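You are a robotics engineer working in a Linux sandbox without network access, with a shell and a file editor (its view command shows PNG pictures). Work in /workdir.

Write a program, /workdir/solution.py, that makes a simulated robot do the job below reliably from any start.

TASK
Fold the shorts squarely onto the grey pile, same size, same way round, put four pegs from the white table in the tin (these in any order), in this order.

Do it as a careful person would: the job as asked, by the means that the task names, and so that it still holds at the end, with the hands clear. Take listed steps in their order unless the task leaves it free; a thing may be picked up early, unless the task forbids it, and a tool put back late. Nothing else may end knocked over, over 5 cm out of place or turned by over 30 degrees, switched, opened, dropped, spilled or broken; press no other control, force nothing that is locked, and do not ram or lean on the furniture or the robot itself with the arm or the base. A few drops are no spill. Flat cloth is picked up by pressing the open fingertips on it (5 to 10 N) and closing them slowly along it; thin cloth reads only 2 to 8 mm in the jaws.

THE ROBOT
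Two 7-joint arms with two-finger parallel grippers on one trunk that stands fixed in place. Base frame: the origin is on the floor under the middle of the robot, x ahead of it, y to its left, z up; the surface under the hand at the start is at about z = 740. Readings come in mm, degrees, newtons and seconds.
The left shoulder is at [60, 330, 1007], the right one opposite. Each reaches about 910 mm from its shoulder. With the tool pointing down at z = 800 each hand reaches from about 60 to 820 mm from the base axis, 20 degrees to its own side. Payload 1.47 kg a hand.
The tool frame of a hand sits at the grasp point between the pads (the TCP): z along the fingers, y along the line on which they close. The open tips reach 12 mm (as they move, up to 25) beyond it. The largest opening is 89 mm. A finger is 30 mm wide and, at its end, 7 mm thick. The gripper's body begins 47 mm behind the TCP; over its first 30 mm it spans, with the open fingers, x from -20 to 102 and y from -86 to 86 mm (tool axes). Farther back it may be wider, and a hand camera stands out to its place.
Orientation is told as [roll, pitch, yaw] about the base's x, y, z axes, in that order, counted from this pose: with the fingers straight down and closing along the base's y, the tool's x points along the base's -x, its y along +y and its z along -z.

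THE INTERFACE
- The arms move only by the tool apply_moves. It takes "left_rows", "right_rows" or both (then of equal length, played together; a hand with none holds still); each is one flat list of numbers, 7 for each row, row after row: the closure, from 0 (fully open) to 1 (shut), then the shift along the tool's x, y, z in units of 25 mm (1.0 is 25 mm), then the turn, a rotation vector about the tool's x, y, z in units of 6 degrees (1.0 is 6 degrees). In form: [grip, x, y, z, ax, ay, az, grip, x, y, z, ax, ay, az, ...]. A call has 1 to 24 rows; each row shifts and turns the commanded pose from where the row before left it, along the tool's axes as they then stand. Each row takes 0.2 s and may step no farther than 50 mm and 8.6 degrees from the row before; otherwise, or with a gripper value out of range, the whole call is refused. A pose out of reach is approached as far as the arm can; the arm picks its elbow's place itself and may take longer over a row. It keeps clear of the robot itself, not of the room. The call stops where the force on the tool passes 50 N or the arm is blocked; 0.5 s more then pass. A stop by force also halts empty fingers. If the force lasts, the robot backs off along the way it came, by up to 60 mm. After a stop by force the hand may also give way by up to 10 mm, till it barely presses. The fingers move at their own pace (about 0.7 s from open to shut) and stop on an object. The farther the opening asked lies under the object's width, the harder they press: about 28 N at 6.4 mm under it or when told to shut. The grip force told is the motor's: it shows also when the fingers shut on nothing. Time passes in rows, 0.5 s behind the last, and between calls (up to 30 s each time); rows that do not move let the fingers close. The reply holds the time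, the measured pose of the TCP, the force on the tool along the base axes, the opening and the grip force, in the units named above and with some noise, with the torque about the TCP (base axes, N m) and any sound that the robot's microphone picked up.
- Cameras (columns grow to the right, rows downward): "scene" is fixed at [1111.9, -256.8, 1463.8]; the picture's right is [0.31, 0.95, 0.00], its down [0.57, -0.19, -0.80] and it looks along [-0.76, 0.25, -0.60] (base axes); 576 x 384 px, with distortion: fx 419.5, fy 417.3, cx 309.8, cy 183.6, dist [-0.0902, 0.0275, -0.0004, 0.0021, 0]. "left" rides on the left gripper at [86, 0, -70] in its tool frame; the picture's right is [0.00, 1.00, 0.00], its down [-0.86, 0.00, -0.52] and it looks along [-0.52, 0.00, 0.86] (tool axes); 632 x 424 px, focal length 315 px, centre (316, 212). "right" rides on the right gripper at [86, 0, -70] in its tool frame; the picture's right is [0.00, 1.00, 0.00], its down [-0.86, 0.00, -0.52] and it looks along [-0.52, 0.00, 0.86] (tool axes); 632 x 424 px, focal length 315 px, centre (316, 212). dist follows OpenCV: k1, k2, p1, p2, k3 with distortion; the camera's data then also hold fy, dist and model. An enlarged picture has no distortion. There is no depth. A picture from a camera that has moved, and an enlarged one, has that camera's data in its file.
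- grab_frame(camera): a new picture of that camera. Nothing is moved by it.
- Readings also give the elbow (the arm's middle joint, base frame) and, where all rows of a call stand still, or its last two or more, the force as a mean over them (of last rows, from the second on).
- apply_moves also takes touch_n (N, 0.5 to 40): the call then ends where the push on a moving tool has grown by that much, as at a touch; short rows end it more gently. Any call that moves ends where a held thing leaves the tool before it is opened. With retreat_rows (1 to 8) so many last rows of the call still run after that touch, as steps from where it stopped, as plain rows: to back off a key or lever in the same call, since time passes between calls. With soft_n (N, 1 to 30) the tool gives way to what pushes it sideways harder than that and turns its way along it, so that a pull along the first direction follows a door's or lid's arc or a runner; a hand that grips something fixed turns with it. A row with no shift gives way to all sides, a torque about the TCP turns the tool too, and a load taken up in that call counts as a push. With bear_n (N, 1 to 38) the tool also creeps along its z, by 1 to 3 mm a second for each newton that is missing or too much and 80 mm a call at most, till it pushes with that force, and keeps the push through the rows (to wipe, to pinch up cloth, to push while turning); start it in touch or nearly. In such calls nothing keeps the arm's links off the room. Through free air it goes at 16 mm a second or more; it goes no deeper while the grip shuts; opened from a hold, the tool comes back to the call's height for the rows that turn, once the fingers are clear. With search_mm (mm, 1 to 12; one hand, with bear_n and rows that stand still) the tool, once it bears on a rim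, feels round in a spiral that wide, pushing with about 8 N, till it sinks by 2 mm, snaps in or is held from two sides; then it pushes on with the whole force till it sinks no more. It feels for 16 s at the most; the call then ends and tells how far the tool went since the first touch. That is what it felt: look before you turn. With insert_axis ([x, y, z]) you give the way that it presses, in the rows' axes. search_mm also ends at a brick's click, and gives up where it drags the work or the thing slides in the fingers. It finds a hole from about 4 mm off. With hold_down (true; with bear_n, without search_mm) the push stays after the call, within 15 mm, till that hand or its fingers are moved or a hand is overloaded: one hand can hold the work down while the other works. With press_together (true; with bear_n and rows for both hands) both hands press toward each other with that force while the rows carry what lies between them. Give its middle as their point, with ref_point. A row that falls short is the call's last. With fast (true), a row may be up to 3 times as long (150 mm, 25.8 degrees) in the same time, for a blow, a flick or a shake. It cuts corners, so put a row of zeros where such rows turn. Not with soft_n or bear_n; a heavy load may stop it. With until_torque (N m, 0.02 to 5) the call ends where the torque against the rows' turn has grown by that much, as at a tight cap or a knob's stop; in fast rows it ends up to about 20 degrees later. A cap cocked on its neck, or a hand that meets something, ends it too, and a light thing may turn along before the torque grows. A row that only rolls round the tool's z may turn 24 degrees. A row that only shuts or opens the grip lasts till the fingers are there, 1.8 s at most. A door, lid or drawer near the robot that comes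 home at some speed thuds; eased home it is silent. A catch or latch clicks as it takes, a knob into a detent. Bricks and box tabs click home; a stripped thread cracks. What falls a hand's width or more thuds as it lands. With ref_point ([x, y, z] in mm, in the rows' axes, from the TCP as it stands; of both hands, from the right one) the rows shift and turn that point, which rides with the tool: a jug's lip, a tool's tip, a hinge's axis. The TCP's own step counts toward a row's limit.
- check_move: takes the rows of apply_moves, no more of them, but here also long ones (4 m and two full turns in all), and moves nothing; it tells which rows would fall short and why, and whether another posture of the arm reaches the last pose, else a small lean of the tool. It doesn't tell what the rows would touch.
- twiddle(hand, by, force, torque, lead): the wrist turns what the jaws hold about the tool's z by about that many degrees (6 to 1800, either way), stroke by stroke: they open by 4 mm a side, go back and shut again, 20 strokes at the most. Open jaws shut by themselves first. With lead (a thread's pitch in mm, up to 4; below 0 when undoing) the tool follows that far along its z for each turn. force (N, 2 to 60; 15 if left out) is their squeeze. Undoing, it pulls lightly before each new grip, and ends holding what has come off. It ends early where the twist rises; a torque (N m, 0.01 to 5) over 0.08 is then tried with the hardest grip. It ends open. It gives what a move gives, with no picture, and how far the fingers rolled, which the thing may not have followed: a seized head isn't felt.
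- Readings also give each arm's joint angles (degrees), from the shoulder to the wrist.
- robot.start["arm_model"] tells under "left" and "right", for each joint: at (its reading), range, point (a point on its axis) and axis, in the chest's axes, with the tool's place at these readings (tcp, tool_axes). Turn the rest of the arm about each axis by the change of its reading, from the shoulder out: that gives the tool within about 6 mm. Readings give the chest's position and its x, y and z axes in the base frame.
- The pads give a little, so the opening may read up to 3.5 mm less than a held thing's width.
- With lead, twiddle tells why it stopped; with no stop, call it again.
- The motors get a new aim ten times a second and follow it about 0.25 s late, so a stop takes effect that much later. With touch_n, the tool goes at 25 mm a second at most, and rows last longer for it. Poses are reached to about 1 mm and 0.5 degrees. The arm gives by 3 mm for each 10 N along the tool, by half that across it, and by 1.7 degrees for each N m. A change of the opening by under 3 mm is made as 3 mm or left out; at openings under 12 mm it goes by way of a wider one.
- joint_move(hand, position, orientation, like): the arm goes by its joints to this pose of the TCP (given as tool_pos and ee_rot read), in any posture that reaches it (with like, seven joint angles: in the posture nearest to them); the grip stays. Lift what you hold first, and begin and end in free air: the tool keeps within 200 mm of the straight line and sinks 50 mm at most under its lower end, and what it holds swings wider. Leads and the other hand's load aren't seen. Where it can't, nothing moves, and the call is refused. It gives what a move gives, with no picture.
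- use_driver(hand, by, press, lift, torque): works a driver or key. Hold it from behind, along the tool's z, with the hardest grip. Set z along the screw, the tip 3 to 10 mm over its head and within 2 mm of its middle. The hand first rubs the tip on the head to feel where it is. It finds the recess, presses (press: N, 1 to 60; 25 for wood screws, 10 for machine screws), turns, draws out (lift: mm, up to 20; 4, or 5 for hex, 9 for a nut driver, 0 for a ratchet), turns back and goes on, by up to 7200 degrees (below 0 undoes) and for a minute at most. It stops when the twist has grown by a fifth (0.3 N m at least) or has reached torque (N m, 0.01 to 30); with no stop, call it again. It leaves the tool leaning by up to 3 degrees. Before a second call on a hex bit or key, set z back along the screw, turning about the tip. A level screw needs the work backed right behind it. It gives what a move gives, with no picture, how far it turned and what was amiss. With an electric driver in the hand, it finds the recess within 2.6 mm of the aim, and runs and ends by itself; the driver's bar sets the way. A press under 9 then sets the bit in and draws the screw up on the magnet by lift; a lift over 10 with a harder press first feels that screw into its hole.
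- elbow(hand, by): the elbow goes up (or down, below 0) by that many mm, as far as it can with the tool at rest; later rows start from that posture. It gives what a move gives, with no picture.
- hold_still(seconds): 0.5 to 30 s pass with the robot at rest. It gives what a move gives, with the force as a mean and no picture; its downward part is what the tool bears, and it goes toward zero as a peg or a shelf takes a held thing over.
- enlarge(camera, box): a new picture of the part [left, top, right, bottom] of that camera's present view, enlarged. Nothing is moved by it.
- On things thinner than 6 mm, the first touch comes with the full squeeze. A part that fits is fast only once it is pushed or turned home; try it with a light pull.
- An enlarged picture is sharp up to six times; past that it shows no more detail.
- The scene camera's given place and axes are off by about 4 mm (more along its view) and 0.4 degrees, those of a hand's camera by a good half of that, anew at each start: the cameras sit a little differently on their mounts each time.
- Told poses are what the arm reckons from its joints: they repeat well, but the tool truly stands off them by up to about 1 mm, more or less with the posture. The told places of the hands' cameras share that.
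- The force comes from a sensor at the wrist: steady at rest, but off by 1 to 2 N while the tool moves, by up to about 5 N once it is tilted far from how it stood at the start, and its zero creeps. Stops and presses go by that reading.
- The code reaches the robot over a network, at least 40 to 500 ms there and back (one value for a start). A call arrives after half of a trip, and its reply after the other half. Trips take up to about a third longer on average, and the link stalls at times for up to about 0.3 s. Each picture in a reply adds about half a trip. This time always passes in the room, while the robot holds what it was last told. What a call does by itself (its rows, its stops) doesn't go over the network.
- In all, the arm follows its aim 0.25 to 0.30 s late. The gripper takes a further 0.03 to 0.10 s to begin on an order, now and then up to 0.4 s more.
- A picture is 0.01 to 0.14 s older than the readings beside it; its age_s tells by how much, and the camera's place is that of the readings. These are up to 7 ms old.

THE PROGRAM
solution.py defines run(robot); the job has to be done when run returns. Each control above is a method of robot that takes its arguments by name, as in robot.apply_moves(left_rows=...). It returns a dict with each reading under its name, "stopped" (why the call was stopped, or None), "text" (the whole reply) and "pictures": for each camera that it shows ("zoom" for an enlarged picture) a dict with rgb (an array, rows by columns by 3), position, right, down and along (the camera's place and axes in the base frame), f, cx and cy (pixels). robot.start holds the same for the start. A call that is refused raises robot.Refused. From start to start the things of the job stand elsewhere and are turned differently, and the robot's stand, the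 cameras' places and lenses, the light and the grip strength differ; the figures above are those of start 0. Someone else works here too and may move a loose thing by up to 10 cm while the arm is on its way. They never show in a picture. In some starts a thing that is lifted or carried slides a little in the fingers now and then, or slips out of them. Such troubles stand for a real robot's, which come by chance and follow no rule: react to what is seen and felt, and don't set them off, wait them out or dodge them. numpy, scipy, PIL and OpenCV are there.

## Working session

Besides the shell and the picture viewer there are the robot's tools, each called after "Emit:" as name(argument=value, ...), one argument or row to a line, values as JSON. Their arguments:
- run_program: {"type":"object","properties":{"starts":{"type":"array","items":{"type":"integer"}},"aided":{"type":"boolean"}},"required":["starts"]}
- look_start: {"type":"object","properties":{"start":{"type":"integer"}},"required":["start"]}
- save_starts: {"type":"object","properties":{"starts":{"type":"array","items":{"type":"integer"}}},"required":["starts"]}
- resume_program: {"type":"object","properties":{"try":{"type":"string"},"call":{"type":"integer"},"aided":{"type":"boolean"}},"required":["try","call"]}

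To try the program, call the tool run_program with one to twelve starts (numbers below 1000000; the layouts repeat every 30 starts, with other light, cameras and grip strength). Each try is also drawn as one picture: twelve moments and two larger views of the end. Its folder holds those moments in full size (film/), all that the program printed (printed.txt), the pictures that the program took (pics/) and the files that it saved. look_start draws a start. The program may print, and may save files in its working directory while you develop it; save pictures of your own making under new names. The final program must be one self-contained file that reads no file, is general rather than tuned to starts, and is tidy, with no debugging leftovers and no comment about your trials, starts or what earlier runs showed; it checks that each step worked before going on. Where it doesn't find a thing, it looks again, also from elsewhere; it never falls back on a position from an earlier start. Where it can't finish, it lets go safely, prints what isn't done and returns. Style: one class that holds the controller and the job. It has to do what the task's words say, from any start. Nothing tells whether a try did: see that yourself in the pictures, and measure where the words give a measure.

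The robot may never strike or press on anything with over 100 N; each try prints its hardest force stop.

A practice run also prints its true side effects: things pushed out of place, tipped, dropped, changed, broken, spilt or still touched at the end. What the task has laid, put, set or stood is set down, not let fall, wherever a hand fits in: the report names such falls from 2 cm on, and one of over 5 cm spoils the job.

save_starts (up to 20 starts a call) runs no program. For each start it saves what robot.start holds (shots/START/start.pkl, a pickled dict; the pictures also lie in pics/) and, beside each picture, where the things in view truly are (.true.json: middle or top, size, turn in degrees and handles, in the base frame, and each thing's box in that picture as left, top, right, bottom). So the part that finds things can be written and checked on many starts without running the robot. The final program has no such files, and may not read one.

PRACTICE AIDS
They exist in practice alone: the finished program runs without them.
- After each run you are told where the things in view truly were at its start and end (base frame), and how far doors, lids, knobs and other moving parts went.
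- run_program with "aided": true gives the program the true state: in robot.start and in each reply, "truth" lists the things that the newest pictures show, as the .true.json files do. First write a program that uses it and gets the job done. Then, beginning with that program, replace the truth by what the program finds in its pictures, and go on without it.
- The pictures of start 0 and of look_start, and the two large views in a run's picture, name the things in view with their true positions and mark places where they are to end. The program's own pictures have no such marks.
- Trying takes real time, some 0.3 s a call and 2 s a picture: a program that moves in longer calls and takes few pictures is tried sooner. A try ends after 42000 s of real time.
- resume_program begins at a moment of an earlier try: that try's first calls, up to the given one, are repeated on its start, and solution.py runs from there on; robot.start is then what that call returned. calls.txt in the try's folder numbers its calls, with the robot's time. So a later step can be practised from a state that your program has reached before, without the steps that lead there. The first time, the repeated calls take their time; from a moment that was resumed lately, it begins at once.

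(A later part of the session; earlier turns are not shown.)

```bash
cd /workdir; ls; wc -l src/*.py; cat src/sol.py
```

```text
dev
pics
runs
shots
solution.py
src
start0
tmp
    8 src/build.py
   86 src/fake.py
  733 src/sol.py
   49 src/wrap.py
  876 total
"""Folds the blue shorts onto the grey pile, then puts the four pegs in the tin.

Lengths are in mm and angles in degrees, in the robot's base frame. A pose is (TCP, tool axes).
"""
import itertools
import math
import re

import cv2
import numpy as np
from scipy.spatial.transform import Rotation

TABLE = 740.0
HANDS = ('left', 'right')
SHOULDER = {'left': np.array([60.0, 330.0, 1007.0]), 'right': np.array([60.0, -330.0, 1007.0])}
TOOL_DOWN = np.diag([-1.0, 1.0, -1.0])
UP = np.array([0.0, 0.0, 1.0])
OPEN = 89.0
WRIST_BEHIND = 247.0                      # from the TCP back to the last wrist joint
WRIST_OFFSET = 76.0                       # from that joint across to the forearm
MAP_ORIGIN = np.array([0.0, -950.0])      # top views have one pixel for each mm
MAP_SIZE = (1150, 1750)
PEG_COUNT, PEG_HEIGHT = 4, 16.0
TIN_HEIGHT, TIN_FLOOR = 45.0, 4.0
PILE_TOP = TABLE + 33
PILE_SIZE = np.array([272.0, 310.0])      # crease to waistband, and across
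PILE_SHAPE = np.array([(-130, 156), (139, 152), (130, -38), (96, -39), (62, -55), (61, -133), (48, -134),
                       (46, -150), (-31, -144), (-100, -135), (-135, -119)], float)


def turn(axis, angle):
    return Rotation.from_euler(axis, angle, degrees=True).as_matrix()


def aim(azimuth, lean=0.0):
    """Tool axes with the fingers leaning toward the azimuth and the camera on that side."""
    return Rotation.from_euler('zyz', [180, -lean, azimuth], degrees=True).as_matrix() @ TOOL_DOWN


def heading(azimuth):
    return np.array([math.cos(math.radians(azimuth)), math.sin(math.radians(azimuth)), 0.0])


def azimuth_of(vector):
    return math.degrees(math.atan2(vector[1], vector[0]))


def wrap(angle, period=360.0):
    return (angle + period / 2) % period - period / 2


def at_height(point, z):
    return np.array([point[0], point[1], z], float)


def tip_offset(axes):
    """From the TCP to the lowest point of the fingertips."""
    return 25 * axes[:, 2] - 12 * np.clip(axes[2, 0] / 0.17, -1, 1) * axes[:, 0]


def tip_pose(tip, axes):
    return np.asarray(tip, float) - tip_offset(axes), axes


def stretch(hand, tcp, axes):
    """The distance from shoulder to wrist that a pose needs."""
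    joint = tcp - WRIST_BEHIND * axes[:, 2] - SHOULDER[hand]
    along = joint @ axes[:, 2]
    return math.hypot(along, math.sqrt(max(joint @ joint - along ** 2, 0)) - WRIST_OFFSET)


def least_lean(hand, tip, azimuth):
    return next((lean for lean in range(0, 60, 2) if stretch(hand, *tip_pose(tip, aim(azimuth, lean))) < 636), 60)


def reachable(hand, point, axes, near=250.0, far=630.0):
    """The pose that holds the point between the fingertips, leaning as little as the arm allows."""
    point = np.asarray(point, float)
    ray = (point - SHOULDER[hand]) / np.linalg.norm(point - SHOULDER[hand])
    hinge = np.cross(axes[:, 2], ray)
    hinge /= np.linalg.norm(hinge)
    if stretch(hand, point - 22 * axes[:, 2], axes) > far:
        leans = np.arange(0, max(math.degrees(math.acos(axes[:, 2] @ ray)) - 17, 1))
    else:
        leans = -np.arange(50)
    for lean in leans:
        leant = Rotation.from_rotvec(hinge * lean, degrees=True).as_matrix() @ axes
        if near <= stretch(hand, point - 22 * leant[:, 2], leant) <= far:
            break
    return point - 22 * leant[:, 2], leant


def outlines(mask, least_area):
    """Outlines of the patches in a top view as base-frame points, the largest first."""
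    found = cv2.findContours(mask, cv2.RETR_EXTERNAL, cv2.CHAIN_APPROX_NONE)[0]
    found = sorted((c for c in found if cv2.contourArea(c) >= least_area), key=cv2.contourArea, reverse=True)
    return [c[:, 0] + MAP_ORIGIN for c in found]


def to_frame(points, centre, yaw):
    return (np.asarray(points, float)[..., :2] - centre[:2]) @ turn('z', yaw)[:2, :2]


def box_around(points, yaw):
    """The box at this yaw that holds an outline: centre, yaw, size and the outline itself."""
    local = to_frame(points, np.zeros(2), yaw)
    low, high = np.percentile(local, [0.5, 99.5], axis=0)
    return {'centre': turn('z', yaw)[:2, :2] @ (low + high) / 2, 'yaw': yaw, 'size': high - low, 'outline': points}


def square_yaw(points, around=0.0):
    """The yaw at which the straight parts of an outline run along the axes."""
    def sharpness(yaw):
        local = to_frame(points, points.mean(axis=0), yaw)
        counts = [np.bincount((v - v.min()).astype(int)) for v in local.T]
        return sum((np.convolve(c, np.hanning(11)) ** 2).sum() for c in counts)
    return max(around + np.arange(-20, 20.1, 0.25), key=sharpness)


def place_in(box, x, y, z):
    return at_height(box['centre'], z) + turn('z', box['yaw']) @ [x, y, 0]


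def box_distance(box, points):
    return np.linalg.norm(np.maximum(np.abs(to_frame(points, box['centre'], box['yaw'])) - box['size'] / 2, 0), axis=-1)


class Job:
    """The controller of both arms, what their cameras find, and the job itself."""

    def __init__(self, robot):
        self.robot = robot
        self.state = robot.start
        self.opening = {hand: OPEN for hand in HANDS}
        self.shorts = self.pile = self.tin = None
        self.pegs = []
        self.in_tin = 0

    # ---------------------------------------------------------------- moving

    def tcp(self, hand):
        return np.array(self.state[hand + '_tool_pos'], float)

    def axes(self, hand):
        return Rotation.from_euler('xyz', self.state[hand + '_ee_rot'], degrees=True).as_matrix() @ TOOL_DOWN

    def tip(self, hand):
        return self.tcp(hand) + tip_offset(self.axes(hand))

    def gap(self, hand):
        return self.state[hand + '_finger_gap']

    def shifted(self, hand, shift):
        axes = self.axes(hand)
        return reachable(hand, self.tcp(hand) + 22 * axes[:, 2] + shift, axes, 190, 640)

    def go(self, *keys, step=47.0, carrying=False, **options):
        """Moves through key poses; True if nothing stopped the hands or kept them short.

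        A key maps hands to (TCP, axes, opening), cut short or with None for what stays as it is,
        and may ask under 'rows' for at least that many rows.
        """
        hands = [hand for hand in HANDS if any(hand in key for key in keys)]
        way = [{hand: (self.tcp(hand), self.axes(hand), self.opening[hand]) for hand in hands}]
        for key in keys:
            spans, count = {}, key.get('rows', 1)
            for hand, begin in way[-1].items():
                end = [old if new is None else new for old, new in itertools.zip_longest(begin, key.get(hand, ()))]
                shift, spin = end[0] - begin[0], Rotation.from_matrix(begin[1].T @ end[1]).as_rotvec()
                spans[hand] = (*begin, shift, spin, end[2] - begin[2])
                count = max(count, np.linalg.norm(shift) / step, math.degrees(np.linalg.norm(spin)) / 8.2)
            for part in np.linspace(0, 1, math.ceil(count) + 1)[1:]:
                way.append({hand: (tcp + part * shift, axes @ Rotation.from_rotvec(part * spin).as_matrix(),
                                   opening + part * change)
                            for hand, (tcp, axes, opening, shift, spin, change) in spans.items()})
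        while len(way) > 1:
            batch = way[:25]
            self.state = self.robot.apply_moves(**{hand + '_rows': self.rows(hand, batch) for hand in hands}, **options)
            stop = self.state['stopped'] or ''
            row = re.search(r'row (\d+)', stop)
            done = min(int(row.group(1)), len(batch) - 1) if row else len(batch) - 1
            self.opening.update({hand: batch[done][hand][2] for hand in hands})
            if 'left the tool' in stop and not carrying:
                here = {hand: (self.tcp(hand), self.axes(hand)) for hand in hands}
                return self.go(here, *way[done:], step=step, **options)
            if stop or self.shortfall() > 12:
                return False
            way = way[done:]
        return True

    @staticmethod
    def rows(hand, way):
        numbers = []
        for before, after in zip(way, way[1:]):
            (tcp, axes, _), (next_tcp, next_axes, opening) = before[hand], after[hand]
            spin = Rotation.from_matrix(axes.T @ next_axes).as_rotvec(degrees=True)
            numbers += [np.clip(1 - opening / OPEN, 0, 1), *axes.T @ (next_tcp - tcp) / 25, *spin / 6]
        return [float(number) for number in numbers]

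    def shortfall(self):
        notes = ' '.join(str(value) for name, value in self.state.items() if 'reach' in name)
        return max(map(float, re.findall(r'short by ([0-9.]+) mm', notes)), default=0.0)

    def swing(self, hand, tcp, axes, elbow_out=0.0):
        """Joint move to a pose, in a posture with the elbow high and the wrist far from its limits."""
        side = 1 if hand == 'right' else -1
        bearing = azimuth_of(tcp - SHOULDER[hand])
        spin = wrap(azimuth_of(axes[:, 1]) + 90 - bearing)
        posture = [side * bearing - 0.8 * elbow_out, 25 + 0.3 * elbow_out, elbow_out, 100, -0.5 * elbow_out, 70,
                   -side * spin]
        orientation = Rotation.from_matrix(axes @ TOOL_DOWN).as_euler('xyz', degrees=True)
        try:
            self.state = self.robot.joint_move(hand=hand, position=tcp.tolist(), orientation=orientation.tolist(),
                                               like=posture)
        except self.robot.Refused:
            return False
        return np.linalg.norm(self.tcp(hand) - tcp) < 10

    def travel(self, hand, tcp, axes, elbow_out=0.0):
        """Takes a hand through free air to a pose, by a joint move or else in a straight line."""
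        return self.swing(hand, tcp, axes, elbow_out) or self.go({hand: (tcp, axes)})

    def pinch(self, grips, opening, force, rows, inner_stays):
        """Presses the open fingertips on the cloth and closes them along it; grips: hand -> (middle, axes)."""
        above = {hand: (*tip_pose(middle + 4 * UP, axes), opening) for hand, (middle, axes) in grips.items()}
        if not self.go(above, step=25):
            return False
        still = {hand: () for hand in grips}
        self.go({**still, 'rows': 4}, bear_n=force)
        slide = opening / 2 - 3 if inner_stays else 0
        shut = {hand: (self.tcp(hand) + slide * axes[:, 1], None, 0.0) for hand, (_, axes) in grips.items()}
        self.go({**shut, 'rows': rows}, still, bear_n=force)
        return True

    # ---------------------------------------------------------------- seeing

    def look(self, camera):
        return self.sort_pixels(self.robot.grab_frame(camera=camera)['pictures'][camera], camera)

    def sort_pixels(self, picture, camera):
        """A view: the camera's geometry and a mask for each colour that matters."""
        lens = np.array([[picture['f'], 0, picture['cx'] - 0.5],
                         [0, picture.get('fy', picture['f']), picture['cy'] - 0.5], [0, 0, 1]])
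        rgb = np.asarray(picture['rgb'], np.uint8)
        if picture.get('dist') is not None:
            rgb = cv2.undistort(rgb, lens, np.array(picture['dist'], float))
        rgb = cv2.GaussianBlur(rgb, (0, 0), 0.8).astype(np.float32) + 1
        clear = np.ones(rgb.shape[:2], np.uint8)
        if camera in HANDS:
            for finger in self.finger_shapes(self.gap(camera)):
                pixels = finger @ lens.T
                cv2.fillConvexPoly(clear, cv2.convexHull((pixels[:, :2] / pixels[:, 2:]).astype(np.int32)), 0)
        level = rgb.mean(axis=2)
        plain = (np.ptp(rgb, axis=2) < 0.25 * level) & (clear > 0)
        pale = plain & (level >= np.percentile(level[plain], 70)) if plain.any() else level > 0
        white = np.median(rgb[pale], axis=0)
        red, green, blue = np.moveaxis(rgb / white, 2, 0)
        level = (red + green + blue) / 3
        masks = {'blue': (blue > 1.35 * red) & (green > 1.1 * red) & (blue - red > 0.1),
                 'yellow': (green > 1.9 * blue) & (red > 1.9 * blue) & (green > 0.72 * red) & (green > 0.3),
                 'red': (red > 2.0 * green) & (red > 2.0 * blue) & (red > 0.2),
                 'plain': (np.ptp(rgb / white, axis=2) < 0.25 * level) & (level > 0.12) & (clear > 0)}
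        view = {name: mask.astype(np.uint8) * 255 for name, mask in masks.items()}
        view['clear'], view['level'] = clear * 255, np.log(level)
        view['matrix'] = lens @ np.array([picture['right'], picture['down'], picture['along']], float)
        view['position'] = np.array(picture['position'], float)
        return view

    @staticmethod
    def finger_shapes(gap):
        """The corners of both fingers with their linkage, in the axes of the hand's camera."""
        camera = np.array([[0, 1, 0], [-0.857, 0, -0.515], [-0.515, 0, 0.857]])
        tip = 26 - 14 * (gap / OPEN) ** 2
        levels = ((tip, 16, 9), (tip - 45, 17, 16), (-40, 20, 30))
        for side in (1, -1):
            corners = [(x * half, side * (gap / 2 + y), z) for z, half, thick in levels
                       for x in (1, -1) for y in (-2, thick)]
            yield (np.array(corners) - [86, 0, -70]) @ camera.T

    @staticmethod
    def warp(view, image, z):
        """An image of a view as it would look from straight above if all of it lay at height z."""
        plane = np.column_stack([(1, 0, 0), (0, 1, 0), at_height(MAP_ORIGIN, z) - view['position']])
        return cv2.warpPerspective(image, view['matrix'] @ plane, MAP_SIZE,
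                                   flags=cv2.INTER_LINEAR | cv2.WARP_INVERSE_MAP)

    def top_view(self, view, mask, z):
        return (self.warp(view, mask, z) > 127).astype(np.uint8)

    def solids(self, view, colour, height):
        """Boxes round the footprints of the upright things of one colour that stand on the table."""
        mask = cv2.morphologyEx(view[colour], cv2.MORPH_CLOSE, np.ones((3, 3), np.uint8))
        boxes = []
        for contour in cv2.findContours(mask, cv2.RETR_EXTERNAL, cv2.CHAIN_APPROX_SIMPLE)[0]:
            if cv2.contourArea(contour) < 25:
                continue
            patch = cv2.fillConvexPoly(np.zeros_like(mask), cv2.convexHull(contour), 255)
            rim = (cv2.dilate(patch, np.ones((15, 15), np.uint8)) > patch) & (view['clear'] > 0)
            if (view['plain'] | view['blue'])[rim].sum() < 0.35 * 255 * rim.sum():
                continue
            base = self.top_view(view, patch, TABLE + 2) & self.top_view(view, patch, TABLE + height - 2)
            for outline in outlines(base, 150)[:1]:
                centre, size, yaw = cv2.minAreaRect(outline.astype(np.float32))
                if size[0] < size[1]:
                    size, yaw = size[::-1], yaw + 90
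                left, top, width, depth = cv2.boundingRect(contour)
                whole = min(left, top) > 0 and left + width < mask.shape[1] and top + depth < mask.shape[0]
                boxes.append({'centre': np.array(centre), 'size': np.array(size), 'yaw': wrap(yaw, 180),
                              'outline': outline, 'whole': whole})
< truncated lines 324-489 >
..., lean, middle = grips['left']
        self.travel('left', *tip_pose(middle + 85 * UP, aim(yaw + angle, lean)), elbow_out=45)
        grips['right'] = angle, lean, middle = self.corner_grip(opening)
        self.travel('right', *tip_pose(middle + [30, -170, 70], aim(yaw + angle, max(lean, 25))), elbow_out=55)
        self.go({'right': (*tip_pose(middle + [15, -90, 35], aim(yaw + angle, max(lean, 25))), opening)},
                {'right': tip_pose(middle + 25 * UP, aim(yaw + angle, lean))})
        self.take_edge('right', grips['right'], opening)
        if self.tin and box_distance(self.tin, self.shorts['outline']).min() < 14:
            if not self.free_from_tin():
                raise RuntimeError('the shorts stay caught on the tin')
            angle, lean, middle = grips['left']
            self.go({'left': tip_pose(middle + 85 * UP, aim(yaw + angle, lean))})
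        self.take_edge('left', grips['left'], opening)

        held = {hand: to_frame(self.tip(hand), self.shorts['centre'], yaw) for hand in HANDS}

        def flap(hand, phase):
            """Up to the fold line at phase 1, then straight down to the other side at phase 2."""
            (x, width), (angle, lean, _) = held[hand], grips[hand]
            if phase <= 1:
                arc = phase * math.pi / 2
                y, z = width * math.cos(arc), width * (math.sin(arc) + 1 - math.cos(arc)) / 2
            else:
                y, z = (1 - phase) * (width - 18), (2 - phase) * width + (phase - 1) * 18
            if hand == 'left':
                lean, last_angle = lean * (1 - phase / 2), -10
            else:
                lean, last_angle = np.interp(phase, [0, 0.6, 1.1, 1.8], [lean, 45, 40, 0]), -angle
            spin = (last_angle - angle) * np.clip((phase - 0.8) / 1.1, 0, 1)
            axes = turn('z', yaw + angle) @ turn('y', -lean) @ aim(spin)
            return reachable(hand, place_in(self.shorts, x, y, TABLE + 2 + z), axes, far=635)

        phases = [*np.linspace(0, 1, 13)[1:], *np.linspace(1, 2, 15)[1:]]
        for part in (phases[:12], phases[12:]):
            if not self.go(*[{hand: flap(hand, phase) for hand in HANDS} for phase in part], carrying=True):
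                raise RuntimeError('the first fold was interrupted')
        away = {'left': 35 * heading(yaw - 90), 'right': 35 * heading(yaw - grips['right'][0] - 90)}
        self.go({hand: (None, None, 30.0) for hand in HANDS},
                *[{hand: self.shifted(hand, away[hand] + rise * UP) for hand in HANDS} for rise in (3, 70)], step=25)

    # ---------------------------------------------------------------- second fold: across, onto the pile

    def measure_for_pile(self):
        """Finds the half-folded shorts and the pile to their right; returns the shorts' box."""
        spots = {'left': place_in(self.shorts, 240, -150, 0), 'right': place_in(self.shorts, 270, -470, 0)}
        for height in (340, 380, 420):
            for hand in ('right', 'left'):
                self.travel(hand, *self.look_pose(hand, spots[hand], -90, height)[:2], elbow_out=20)
            self.go({hand: (None, None, OPEN) for hand in HANDS})
            views = [self.look(hand) for hand in HANDS]
            outline = self.cloth_outline(views, TABLE + 10)
            self.pile = self.find_pile(views[1:], spots['right'], self.shorts['yaw'], 130) or self.pile
            if outline is not None and self.pile:
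                return box_around(outline, square_yaw(outline, self.shorts['yaw']))
            rough = self.find_pile([self.look('scene')], spots['right'], self.shorts['yaw'], 300)
            spots['right'] = rough['centre'] if rough else spots['right'] + [40, -30, 0]
        raise RuntimeError('the grey pile was not found')

    def take_crease(self, half, drop, opening):
        """Pinches all layers with both hands, on the line that lies this far from the waistband."""
        x = half['size'][0] / 2 - drop
        straight = np.median([self.edges(half, x + further)[1] for further in (30, 60, 90, 120)])
        right = self.edges(half, x)[0] + 34
        across = {'left': max(straight - 25, right + 200), 'right': right}
        azimuth = half['yaw'] - 90
        spots = {hand: place_in(half, x, across[hand], TABLE + 6) for hand in HANDS}
        grips = {hand: (spots[hand], aim(azimuth, least_lean(hand, spots[hand], azimuth))) for hand in HANDS}
        for attempt in range(3):
            self.go({hand: (*tip_pose(spot + 45 * UP, axes), opening) for hand, (spot, axes) in grips.items()})
            if self.pinch(grips, opening, 9 + 2 * attempt, 10, False) and min(map(self.gap, HANDS)) > 6.5:
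                return straight - across['left']
            self.go({hand: (None, None, opening) for hand in HANDS})
        raise RuntimeError('the half-folded shorts could not be pinched up')

    def fold_onto_pile(self):
        half = self.measure_for_pile()
        opening = 78.0
        drop, pleat = self.pile['size'][0] - 2, opening / 2 - 5
        hang = drop - pleat
        inset = self.take_crease(half, drop, opening)
        tips = {hand: self.tip(hand) for hand in HANDS}
        span = np.linalg.norm(tips['left'] - tips['right']) + 4
        lifts = [{hand: reachable(hand, tips[hand] + rise * UP, aim(half['yaw'] - 90)) for hand in HANDS}
                 for rise in (60, hang + 75)]
        if not self.go(*lifts, step=30, carrying=True):
            raise RuntimeError('the shorts slipped from the fingers')

        def laying(left_to_lay, rise, shift, least_slant=0.0):
            """Both hands while so much cloth still hangs; the crease slants where the left arm is short."""
            frame = turn('z', self.pile['yaw'])
            x = pleat - self.pile['size'][0] / 2 + left_to_lay + shift
            foot = place_in(self.pile, x, self.pile['size'][1] / 2 - 2 - inset, PILE_TOP + 1)
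            for slant in np.arange(least_slant, 50):
                sine, cosine = math.sin(math.radians(slant)), math.cos(math.radians(slant))
                line = frame @ [-sine, cosine, 0]
                left = foot + left_to_lay * (sine * line + cosine * UP) + rise * UP
                if np.linalg.norm((left - SHOULDER['left'])[:2]) < 860:
                    break
            axes = aim(self.pile['yaw'] + slant - 90, slant)
            return {'left': reachable('left', left, axes, far=635),
                    'right': reachable('right', left + span * (sine * UP - cosine * line), axes, far=625)}, slant

        self.go({**laying(hang, 35, -110)[0], 'rows': 12}, carrying=True)
        views = [self.look(hand) for hand in HANDS]
        self.pile = self.find_pile(views, self.pile['centre'], self.pile['yaw'], 110) or self.pile
        lead = -10
        over, slant = laying(hang, 30, lead)
        keys = [laying(rest, np.interp(rest, [0, 40, hang], [22, 5, 0]), lead * rest / hang,
                       slant * (rest / hang) ** 1.5)[0] for rest in np.linspace(hang, 0, 15)]
        if not (self.go({**over, 'rows': 6}, {'rows': 4}, carrying=True) and self.go(*keys, carrying=True)):
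            raise RuntimeError('laying the shorts on the pile was interrupted')
        back = -heading(self.pile['yaw'])
        self.go({**{hand: (self.tcp(hand) + 8 * back, None, 32.0) for hand in HANDS}, 'rows': 2},
                *[{hand: self.shifted(hand, 65 * back + rise * UP) for hand in HANDS} for rise in (5, 80)], step=25)

    def misfit(self):
        """How far the shorts reach past the pile's near, right, far and left edge."""
        self.go({'left': (*reachable('left', place_in(self.shorts, 150, 100, TABLE + 220), aim(-45)), OPEN),
                 'right': self.look_pose('right', self.pile['centre'], -90, 350)})
        outline = self.cloth_outline([self.look('right')], PILE_TOP + 10)
        if outline is None:
            return np.full(4, np.inf)
        local = to_frame(outline, self.pile['centre'], self.pile['yaw'])
        return np.concatenate([-local.min(axis=0), local.max(axis=0)]) - np.tile(self.pile['size'] / 2, 2)

    # ---------------------------------------------------------------- pegs

    def loose_pegs(self, view):
        self.tin = self.find_tin(view) or self.tin
        return [peg for peg in self.find_pegs(view) if not self.tin or box_distance(self.tin, peg['centre']) > 0]

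    def park(self, hand):
        side = 1 if hand == 'left' else -1
        if side * self.tcp(hand)[1] < 280 or self.tcp(hand)[2] < TABLE + 200:
            self.go({hand: self.shifted(hand, max(TABLE + 150 - self.tcp(hand)[2], 0) * UP)},
                    {hand: reachable(hand, [430, side * 400, TABLE + 260], aim(0, 15))})

    def grip_azimuth(self, hand, point, yaw):
        """Of the two ways along this yaw, the one that points away from the shoulder."""
        bearing = azimuth_of(point[:2] - SHOULDER[hand][:2])
        return bearing + wrap(yaw - bearing, 180)

    def hover(self, hand, pose, opening):
        """Goes to a pose; close to its own shoulder the arm gets there only with the elbow turned out."""
        distance = np.linalg.norm((pose[0] - SHOULDER[hand])[:2])
        if distance < 285 and np.linalg.norm(pose[0] - self.tcp(hand)) > 60:
            self.swing(hand, *pose, elbow_out=np.interp(distance, [200, 285], [90, 50]))
        self.go({hand: (*pose, opening)})

    def pick_peg(self, hand, peg):
        """Looks at a peg from close above, grips it across its middle and lifts it."""
        height = 115
        for _ in range(4):
            axes = aim(self.grip_azimuth(hand, peg['centre'], peg['yaw']), 0 if height < 200 else 12)
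            self.hover(hand, reachable(hand, at_height(peg['centre'], TABLE + height), axes, near=175), 60.0)
            nearest = min(self.loose_pegs(self.look(hand)), default=None,
                          key=lambda other: np.linalg.norm(other['centre'] - peg['centre']))
            if nearest is None:
                height = 300
                continue
            moved, peg = np.linalg.norm(nearest['centre'] - peg['centre']), nearest
            if moved < 40 and peg['whole'] and height < 200:
                break
            height = 115
        else:
            return False
        facing = azimuth_of(self.axes(hand)[:, 0])
        azimuth = facing + wrap(peg['yaw'] - facing, 180)
        tilt = sum(14 * side for side in (1, -1)
                   if box_distance(self.pile, peg['centre'] + side * 60 * heading(azimuth + 90)[:2]) < 15)
        tcp, axes = reachable(hand, at_height(peg['centre'], TABLE + 6), aim(azimuth) @ turn('x', tilt), near=155)
        back, slope = -axes[:, 2], np.abs(axes[2, :2]).sum()
        self.go({hand: (tcp + 70 * back, axes, 36.0)}, {hand: (tcp + 22 * back,)})
        self.go({hand: (tcp + 20 * slope * back,)}, step=5, touch_n=6)
        if np.linalg.norm(self.tcp(hand) - tcp) < 7 + 20 * slope:
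            self.go({hand: (tcp + 10 * slope * back, None, 0.0), 'rows': 3})
        self.go({hand: (tcp + 50 * back,)}, {hand: (tcp + 50 * back + 60 * UP,)}, carrying=True)
        return 8 < self.gap(hand) < 30

    def set_down(self, hand, spot, yaw, clearance):
        """Lowers the held peg onto the spot until it touches, and lets go; False if it never got there."""
        tcp, axes = reachable(hand, spot + 6 * UP, aim(self.grip_azimuth(hand, spot, yaw)), near=155)
        if not self.go({hand: (tcp + (clearance + 45) * UP, axes)}, {hand: (tcp + clearance * UP,)}, carrying=True):
            return False
        for depth, step in ((6, 5), (-6, 2)):
            if not self.go({hand: (tcp + depth * UP,)}, step=step, carrying=True, touch_n=4):
                break
        landed = self.tcp(hand)[2] - tcp[2] < PEG_HEIGHT + 4
        if landed:
            self.go({hand: (None, None, self.gap(hand) + 12)})
        self.go({hand: (at_height(self.tcp(hand), tcp[2] + clearance + 60),)}, step=30)
        return landed

    def locate_tin(self):
        guess = self.tin['centre'] if self.tin else place_in(self.shorts, 260, 380, 0)
        for height in (190, 260, 340, 340):
            azimuth = self.grip_azimuth('left', guess, self.tin['yaw'] + 90 * (self.in_tin // 2) if self.tin else 0)
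            self.go({'left': self.look_pose('left', guess, azimuth, height)[:2]}, carrying=True)
            tin = self.find_tin(self.look('left'))
            if tin and tin['whole']:
                if self.tin:
                    tin['yaw'] = self.tin['yaw'] + wrap(tin['yaw'] - self.tin['yaw'], 90)
                self.tin = tin
                return
            rough = tin or self.find_tin(self.look('scene'))
            guess = rough['centre'] if rough else guess
        raise RuntimeError('the tin was not found')

    def put_in_tin(self):
        """Lays the held peg in the tin: two side by side on its floor, the next two across them."""
        for _ in range(3):
            self.locate_tin()
            if self.gap('left') < 8:
                return
            layer, side = divmod(self.in_tin, 2)
            yaw = wrap(self.tin['yaw'], 90) + 90 * layer
            spot = at_height(self.tin['centre'], TABLE + TIN_FLOOR + layer * PEG_HEIGHT)
            spot += (1 - 2 * side) * 19 * heading(yaw + 90)
            if self.set_down('left', spot, yaw, TABLE + TIN_HEIGHT + 6 - spot[2]):
                self.in_tin += 1
                return

    def gather_pegs(self):
        spots = {'right': place_in(self.shorts, 120, -420, 0), 'left': place_in(self.shorts, 220, 300, 0)}
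        for hand in ('right', 'left'):
            self.park('left' if hand == 'right' else 'right')
            self.travel(hand, *self.look_pose(hand, spots[hand], 0 if hand == 'right' else 60, 330)[:2])
            pegs = self.loose_pegs(self.look(hand))
            if hand == 'right':
                for number, peg in enumerate(pegs):
                    spot = place_in(self.shorts, 110 + 100 * number, -0.6 * self.shorts['centre'][1], TABLE)
                    if peg['centre'][1] < spot[1] - 150 and self.pick_peg(hand, peg):
                        self.set_down(hand, spot, 0, 14)
                        self.pegs.append({'centre': spot[:2], 'yaw': 0, 'whole': True})
            else:
                for peg in self.pegs + [p for p in pegs if all(np.linalg.norm(p['centre'] - q['centre']) > 40 for q in self.pegs)]:
                    if self.pick_peg(hand, peg):
                        self.put_in_tin()
        self.locate_tin()

    # ---------------------------------------------------------------- the job

    def let_go(self):
        self.go({hand: (None, None, 40.0) for hand in HANDS}, {hand: self.shifted(hand, 80 * UP) for hand in HANDS})

    def run(self):
        try:
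            self.survey()
            self.fold_lengthwise()
            self.fold_onto_pile()
            print('misfit', self.misfit().round())
            self.gather_pegs()
        except RuntimeError as trouble:
            print('Not done:', trouble)
            self.let_go()


def run(robot):
    Job(robot).run()
```

```bash
cd /workdir; cat src/wrap.py src/build.py; ls runs; ls runs/010_start0 | head -50
```

```text
# ======== development wrapper
import pickle, time, traceback
class Proxy:
    def __init__(s, r):
        s.r=r; s.start=r.start; s.Refused=r.Refused; s.f=open('log.txt','w'); s.n=0; s.tag=''
    def log(s,*a): print(*a,file=s.f,flush=True)
    def __getattr__(s,name):
        fn=getattr(s.r,name)
        def call(**kw):
            s.n+=1
            who='>'.join(f.name for f in traceback.extract_stack()[:-1] if 'solution' in f.filename and f.name not in ('run','go','look','swing','travel','<listcomp>','<dictcomp>','inner'))[-40:]
            try: l=fn(**kw)
            except s.Refused as e: s.log(f'[{s.n}] {who} REFUSED',e); raise
            if name=='grab_frame':
                pickle.dump((l['pictures'][kw['camera']],l.get('truth'),s.last.get(kw['camera']+'_finger_gap') if hasattr(s,'last') and isinstance(s.last,dict) else 89),open(f"{who.split('>')[-1]}_{kw['camera']}_{s.n}.pkl",'wb'))
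                s.log(f'[{s.n}] {who} pic',kw['camera'])
                for S in l.get('truth') or []:
                    if S['name']=='blue shorts': s.log('      T shorts',np.array(S['own_corners']).astype(int).tolist(),S['neck'],S['top_z'])
                    elif S['name'] in('tin','peg','folded grey shorts'): s.log('      T',S['name'][:6],S['centre'],S['yaw'],S['tilt'])
                return l
            if 'left_tool_pos' not in l: s.log(f'[{s.n}] {who} {name}',l['text'][:300]); return l
            s.last=l
            hs=[h for h in HANDS if h+'_rows' in kw or kw.get('hand')==h]
            def tip(h):
                R=Rotation.from_euler('xyz',l[h+'_ee_rot'],degrees=True).as_matrix()@TOOL_DOWN
                return np.round(np.array(l[h+'_tool_pos'])+tip_offset(R)).astype(int).tolist()
            s.log(f"[{s.n}] {who} {'JM ' if name=='joint_move' else ''}t={l['time']:.1f}",(l['stopped'] or '')[:90],*[f"| {h[0]} {tip(h)} f={np.round(l[h+'_ft_force']).astype(int).tolist()} gap={l[h+'_finger_gap']} q={np.round(l[h+'_joint angles']).astype(int).tolist()}".replace(', ',',') for h in hs],*[f'!! {k[:11]}: {str(v)[:120]}' for k,v in l.items() if 'reach' in k or 'sound' in k or 'heard' in k])
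            return l
        return call
    last=None
def brief(v):
    if isinstance(v,dict): return {k:brief(x) for k,x in v.items() if k not in('outline',)}
    if isinstance(v,(list,tuple)): return [brief(x) for x in v]
    if isinstance(v,np.ndarray): return np.round(v,1).tolist()
    return round(float(v),1) if isinstance(v,(float,np.floating)) else v
def traced(cls,names):
    for n in names:
        if not hasattr(cls,n): continue
        def mk(n,f):
            def inner(self,*a,**k):
                r=f(self,*a,**k); self.robot.log('   =',n,brief(r)); return r
            return inner
        setattr(cls,n,mk(n,getattr(cls,n)))
def run(robot):
    p=Proxy(robot); st,v=VAR.get(tuple(robot.start['left_tool_pos'][:2]),(None,{})); p.log('start',st,v)
    cls=type('D',(Dev if 'Dev' in globals() else Job,),{'V':v})
    traced(cls,['find_flat_shorts','find_tin','find_pile','corner_grip','side_grip','free_from_tin','measure_for_pile','loose_pegs','misfit','pick_peg','set_down','take_crease'])
    cls(p).run()
import pickle,sys,os
def build(variants={},extra=None):
    V={}
    for s,v in variants.items():
        d=pickle.load(open(f'/workdir/shots/{s}/start.pkl','rb')); V[tuple(d['left_tool_pos'][:2])]=(s,v)
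    src=open('/workdir/src/sol.py').read()+(open('/workdir/src/'+extra).read() if extra else '')+open('/workdir/src/wrap.py').read()+'VAR='+repr(V)+'\n'
    compile(src,'solution.py','exec'); open('/workdir/solution.py','w').write(src)
if __name__=='__main__': build()
003_start2
004_start14
005_start2
005_start32
005_start62
006_start13
006_start14
006_start16
006_start2
006_start21
006_start27
006_start32
006_start39
006_start9
007_start12
007_start13
007_start16
007_start2
007_start21
007_start26
007_start27
007_start3
007_start32
007_start33
007_start39
007_start9
008_start10
008_start13
008_start14
008_start23
008_start35
008_start38
008_start39
008_start5
008_start8
008_start9
009_start12
009_start16
009_start17
009_start2
009_start26
009_start27
009_start28
009_start3
009_start32
009_start33
010_start0
010_start13
010_start16
010_start2
010_start20
010_start23
010_start24
010_start27
010_start4
010_start5
calls.txt
film
film.png
log.txt
pics
printed.txt
solution.py
survey_left_3.pkl
survey_right_4.pkl
```

```bash
cd /workdir; sed -n 322,492p src/sol.py
```

```text
        return pegs

    def cloth_outline(self, views, z):
        mask = np.maximum.reduce([self.top_view(view, view['blue'], z) for view in views])
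        parts = outlines(cv2.morphologyEx(mask, cv2.MORPH_OPEN, np.ones((3, 3), np.uint8)), 8000)
        return np.vstack(parts) if parts else None

    def find_flat_shorts(self, views):
        """The spread shorts: a frame on the middle of the hem, x toward the waistband, and their outline."""
        outline = self.cloth_outline(views, TABLE + 5)
        if outline is None:
            return None
        yaw = 0.0
        for _ in range(3):
            hem = [outline[np.argmax(outline @ heading(yaw + side)[:2])] for side in (135, -135)]
            waist = [outline[np.argmax(outline @ heading(yaw + side)[:2])] for side in (30, -30)]
            centre = np.mean(hem, axis=0)
            axis = np.mean(waist, axis=0) - centre
            yaw = azimuth_of(axis)
        width, length = np.linalg.norm(hem[0] - hem[1]), np.linalg.norm(axis)
        return {'centre': centre, 'yaw': yaw, 'outline': outline, 'hem': hem, 'length': length, 'width': width,
                'whole': 590 < width < 680 and 440 < length < 520 and 340 < np.linalg.norm(waist[0] - waist[1]) < 450}

    @staticmethod
    def edges(frame, x):
        """The least and the greatest y of an outline at this x, both in its own frame."""
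        local = to_frame(frame['outline'], frame['centre'], frame['yaw'])
        across = local[np.argsort(np.abs(local[:, 0] - x))[:40], 1]
        return across.min(), across.max()

    def find_pile(self, views, centre, yaw, reach):
        """Fits the outline of folded shorts to the steps from grey to white, within reach of a guess."""
        points, normals = [], []
        for begin, end in zip(PILE_SHAPE, np.roll(PILE_SHAPE, -1, axis=0)):
            length = np.linalg.norm(end - begin)
            points += list(np.linspace(begin, end, int(length / 9) + 3)[1:-1])
            normals += [(end - begin)[::-1] * [-1, 1] / length] * (len(points) - len(normals))
        points, normals = np.array(points), np.array(normals)
        maps = []
        for view in views:
            level = cv2.blur(self.warp(view, view['level'], PILE_TOP - 4), (3, 3))
            plain = self.top_view(view, view['plain'], PILE_TOP - 4)
            maps.append(np.where(cv2.erode(plain, np.ones((3, 3), np.uint8)), level, np.nan))

        def fit(centres, angle, band):
            back = turn('z', -angle)[:2, :2]
            cells = [np.clip(np.rint((points + side * band * normals) @ back + centres[:, None] - MAP_ORIGIN).astype(int),
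                             0, np.array(MAP_SIZE) - 1).T for side in (1, -1)]
            steps = [level[cells[0][1], cells[0][0]] - level[cells[1][1], cells[1][0]] for level in maps]
            scores = np.nan_to_num(np.clip(np.fmax.reduce(steps), -0.1, 0.3)).mean(axis=0) / 0.3
            return scores.max(), angle, centres[scores.argmax()]

        for span, pitch, swivel, band in ((reach, 10, 4, 9), (12, 3, 1, 5), (3, 1, 0.3, 3)):
            steps = np.arange(-span, span + 1, pitch)
            centres = np.asarray(centre[:2]) + np.array(list(itertools.product(steps, steps)))
            score, yaw, centre = max((fit(centres, yaw + k * swivel, band) for k in range(-4, 5)), key=lambda f: f[0])
        return {'centre': centre, 'yaw': yaw, 'size': PILE_SIZE, 'score': score} if score > 0.2 else None

    @staticmethod
    def look_pose(hand, point, azimuth, height=340.0):
        """A pose from which the hand's camera sees the table round the point, clear of the fingers."""
        return (*reachable(hand, at_height(point, TABLE + height) - 25 * heading(azimuth), aim(azimuth, 22)), OPEN)

    def survey(self):
        """Finds the spread shorts and the tin from above."""
        start = [self.sort_pixels(picture, camera) for camera, picture in self.robot.start['pictures'].items()]
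        outline = self.cloth_outline(start, TABLE + 5)
        middle = np.array([500.0, 0.0]) if outline is None else (outline.min(axis=0) + outline.max(axis=0)) / 2
        for height in (340, 340, 400, 440):
            poses = {'right': self.look_pose('right', middle + [0, -270], -90, height),
                     'left': self.look_pose('left', middle + [0, 270], 90, height)}
            for hand in [hand for hand in poses if not self.swing(hand, *poses[hand][:2])]:
                self.travel(hand, *poses[hand][:2])
            views = [self.look(hand) for hand in HANDS]
            self.shorts = self.find_flat_shorts(views)
            self.tin = self.find_tin(views[0]) or self.tin
            if self.shorts and self.shorts['whole']:
                return
            outline = self.cloth_outline(views + [self.look('scene')], TABLE + 5)
            if outline is not None:
                middle = (outline.min(axis=0) + outline.max(axis=0)) / 2
        raise RuntimeError('the shorts were not found lying flat')

    # ---------------------------------------------------------------- first fold: left half onto right half

    def corner_grip(self, opening):
        """The right hand's grip on the left corner of the hem that keeps its wrist clear of the left arm."""
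        yaw = self.shorts['yaw']
        joints = [SHOULDER['left'] - 267 * UP, SHOULDER['left'], np.array(self.state['left_elbow'], float),
                  self.tcp('left') - WRIST_BEHIND * self.axes('left')[:, 2]]
        left_arm = np.vstack([np.linspace(a, b, 20) for a, b in zip(joints, joints[1:])])
        choices = []
        for angle in range(45, 96, 10):
            inset = [np.interp(angle, [45, 75], [6, 0]), np.interp(angle, [45, 75], [-6, -22]), 0]
            middle = at_height(self.shorts['hem'][0], TABLE + 3) + turn('z', yaw) @ inset
            middle -= (opening / 2 - 10) * heading(yaw + angle + 90)
            for lean in range(least_lean('right', middle, yaw + angle), 62, 4):
                tcp, axes = tip_pose(middle + 20 * UP, aim(yaw + angle, lean))
                room = np.linalg.norm(left_arm - (tcp - WRIST_BEHIND * axes[:, 2]), axis=1).min()
                choices.append((min(room, 190) - 0.3 * angle - 0.1 * lean - 2 * max(lean - 40, 0), angle, lean, middle))
        return max(choices, key=lambda choice: choice[0])[1:]

    def side_grip(self, opening):
        """The left hand's grip on the left edge, a little short of the waistband."""
        x, angle = self.shorts['length'] - 85, -20
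        middle = place_in(self.shorts, x, self.edges(self.shorts, x)[1], TABLE + 3)
        middle -= (opening / 2 - 10) * heading(self.shorts['yaw'] + angle + 90)
        return angle, least_lean('left', middle, self.shorts['yaw'] + angle), middle

    def take_edge(self, hand, grip, opening):
        angle, lean, middle = grip
        axes = aim(self.shorts['yaw'] + angle, lean)
        for attempt in range(3):
            deeper = middle + 5 * attempt * axes[:, 1]
            if np.linalg.norm(self.tip(hand) - deeper - 25 * UP) > 4:
                self.go({hand: (*tip_pose(deeper + 25 * UP, axes), opening)})
            if self.pinch({hand: (deeper, axes)}, opening, 7 + attempt, 8, True) and self.gap(hand) > 1.2:
                return
            self.go({hand: (None, None, opening)})
        raise RuntimeError('the edge of the shorts could not be pinched up')

    def free_from_tin(self):
        """Holds the tin down and peels the cloth's edge, which may be caught on it, off it."""
        outline = self.shorts['outline']
        caught = at_height(outline[np.argmin(box_distance(self.tin, outline))], TABLE + 3)
        press = at_height(0.8 * self.tin['centre'] + 0.2 * caught[:2], TABLE + TIN_FLOOR)
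        axes = aim(wrap(self.tin['yaw'], 90))
        self.go({'left': (*tip_pose(at_height(self.tip('left'), TABLE + 85), axes), 20.0)},
                {'left': tip_pose(at_height(press, TABLE + 85), axes)}, {'left': tip_pose(press + 5 * UP, axes)})
        self.go({'left': (), 'rows': 5}, bear_n=28, hold_down=True)

        corner, grip = self.tip('right'), self.axes('right')
        hinge = place_in(self.shorts, 0, 60, TABLE + 3) - caught
        hinge *= np.sign(np.cross(hinge, corner - caught)[2]) / np.linalg.norm(hinge)

        def lifted(angle, pull=0.0):
            ray = Rotation.from_rotvec(hinge * angle, degrees=True).apply(corner - caught)
            return {'right': reachable('right', caught + ray * (1 + pull / np.linalg.norm(ray)), grip)}

        free = False
        self.go(*[lifted(angle) for angle in (15, 30, 45, 60)], carrying=True)
        for angle, force in ((70, 12), (90, 16), (50, 20), (80, 22)):
            self.go(lifted(angle), carrying=True)
            free = self.go(lifted(angle, 85), step=10, carrying=True, touch_n=force)
            if free or self.gap('right') < 1.2:
                break
        self.go(*[lifted(angle) for angle in (60, 45, 30, 15, 4)], carrying=True)
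        self.go({'left': tip_pose(at_height(press, TABLE + 85), axes)})
        return free

    def fold_lengthwise(self):
        opening, yaw = 45.0, self.shorts['yaw']
        grips = {'left': self.side_grip(opening)}
        angle, lean, middle = grips['left']
        self.travel('left', *tip_pose(middle + 85 * UP, aim(yaw + angle, lean)), elbow_out=45)
        grips['right'] = angle, lean, middle = self.corner_grip(opening)
        self.travel('right', *tip_pose(middle + [30, -170, 70], aim(yaw + angle, max(lean, 25))), elbow_out=55)
        self.go({'right': (*tip_pose(middle + [15, -90, 35], aim(yaw + angle, max(lean, 25))), opening)},
                {'right': tip_pose(middle + 25 * UP, aim(yaw + angle, lean))})
        self.take_edge('right', grips['right'], opening)
        if self.tin and box_distance(self.tin, self.shorts['outline']).min() < 14:
            if not self.free_from_tin():
                raise RuntimeError('the shorts stay caught on the tin')
            angle, lean, middle = grips['left']
            self.go({'left': tip_pose(middle + 85 * UP, aim(yaw + angle, lean))})
        self.take_edge('left', grips['left'], opening)

        held = {hand: to_frame(self.tip(hand), self.shorts['centre'], yaw) for hand in HANDS}

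        def flap(hand, phase):
            """Up to the fold line at phase 1, then straight down to the other side at phase 2."""
```

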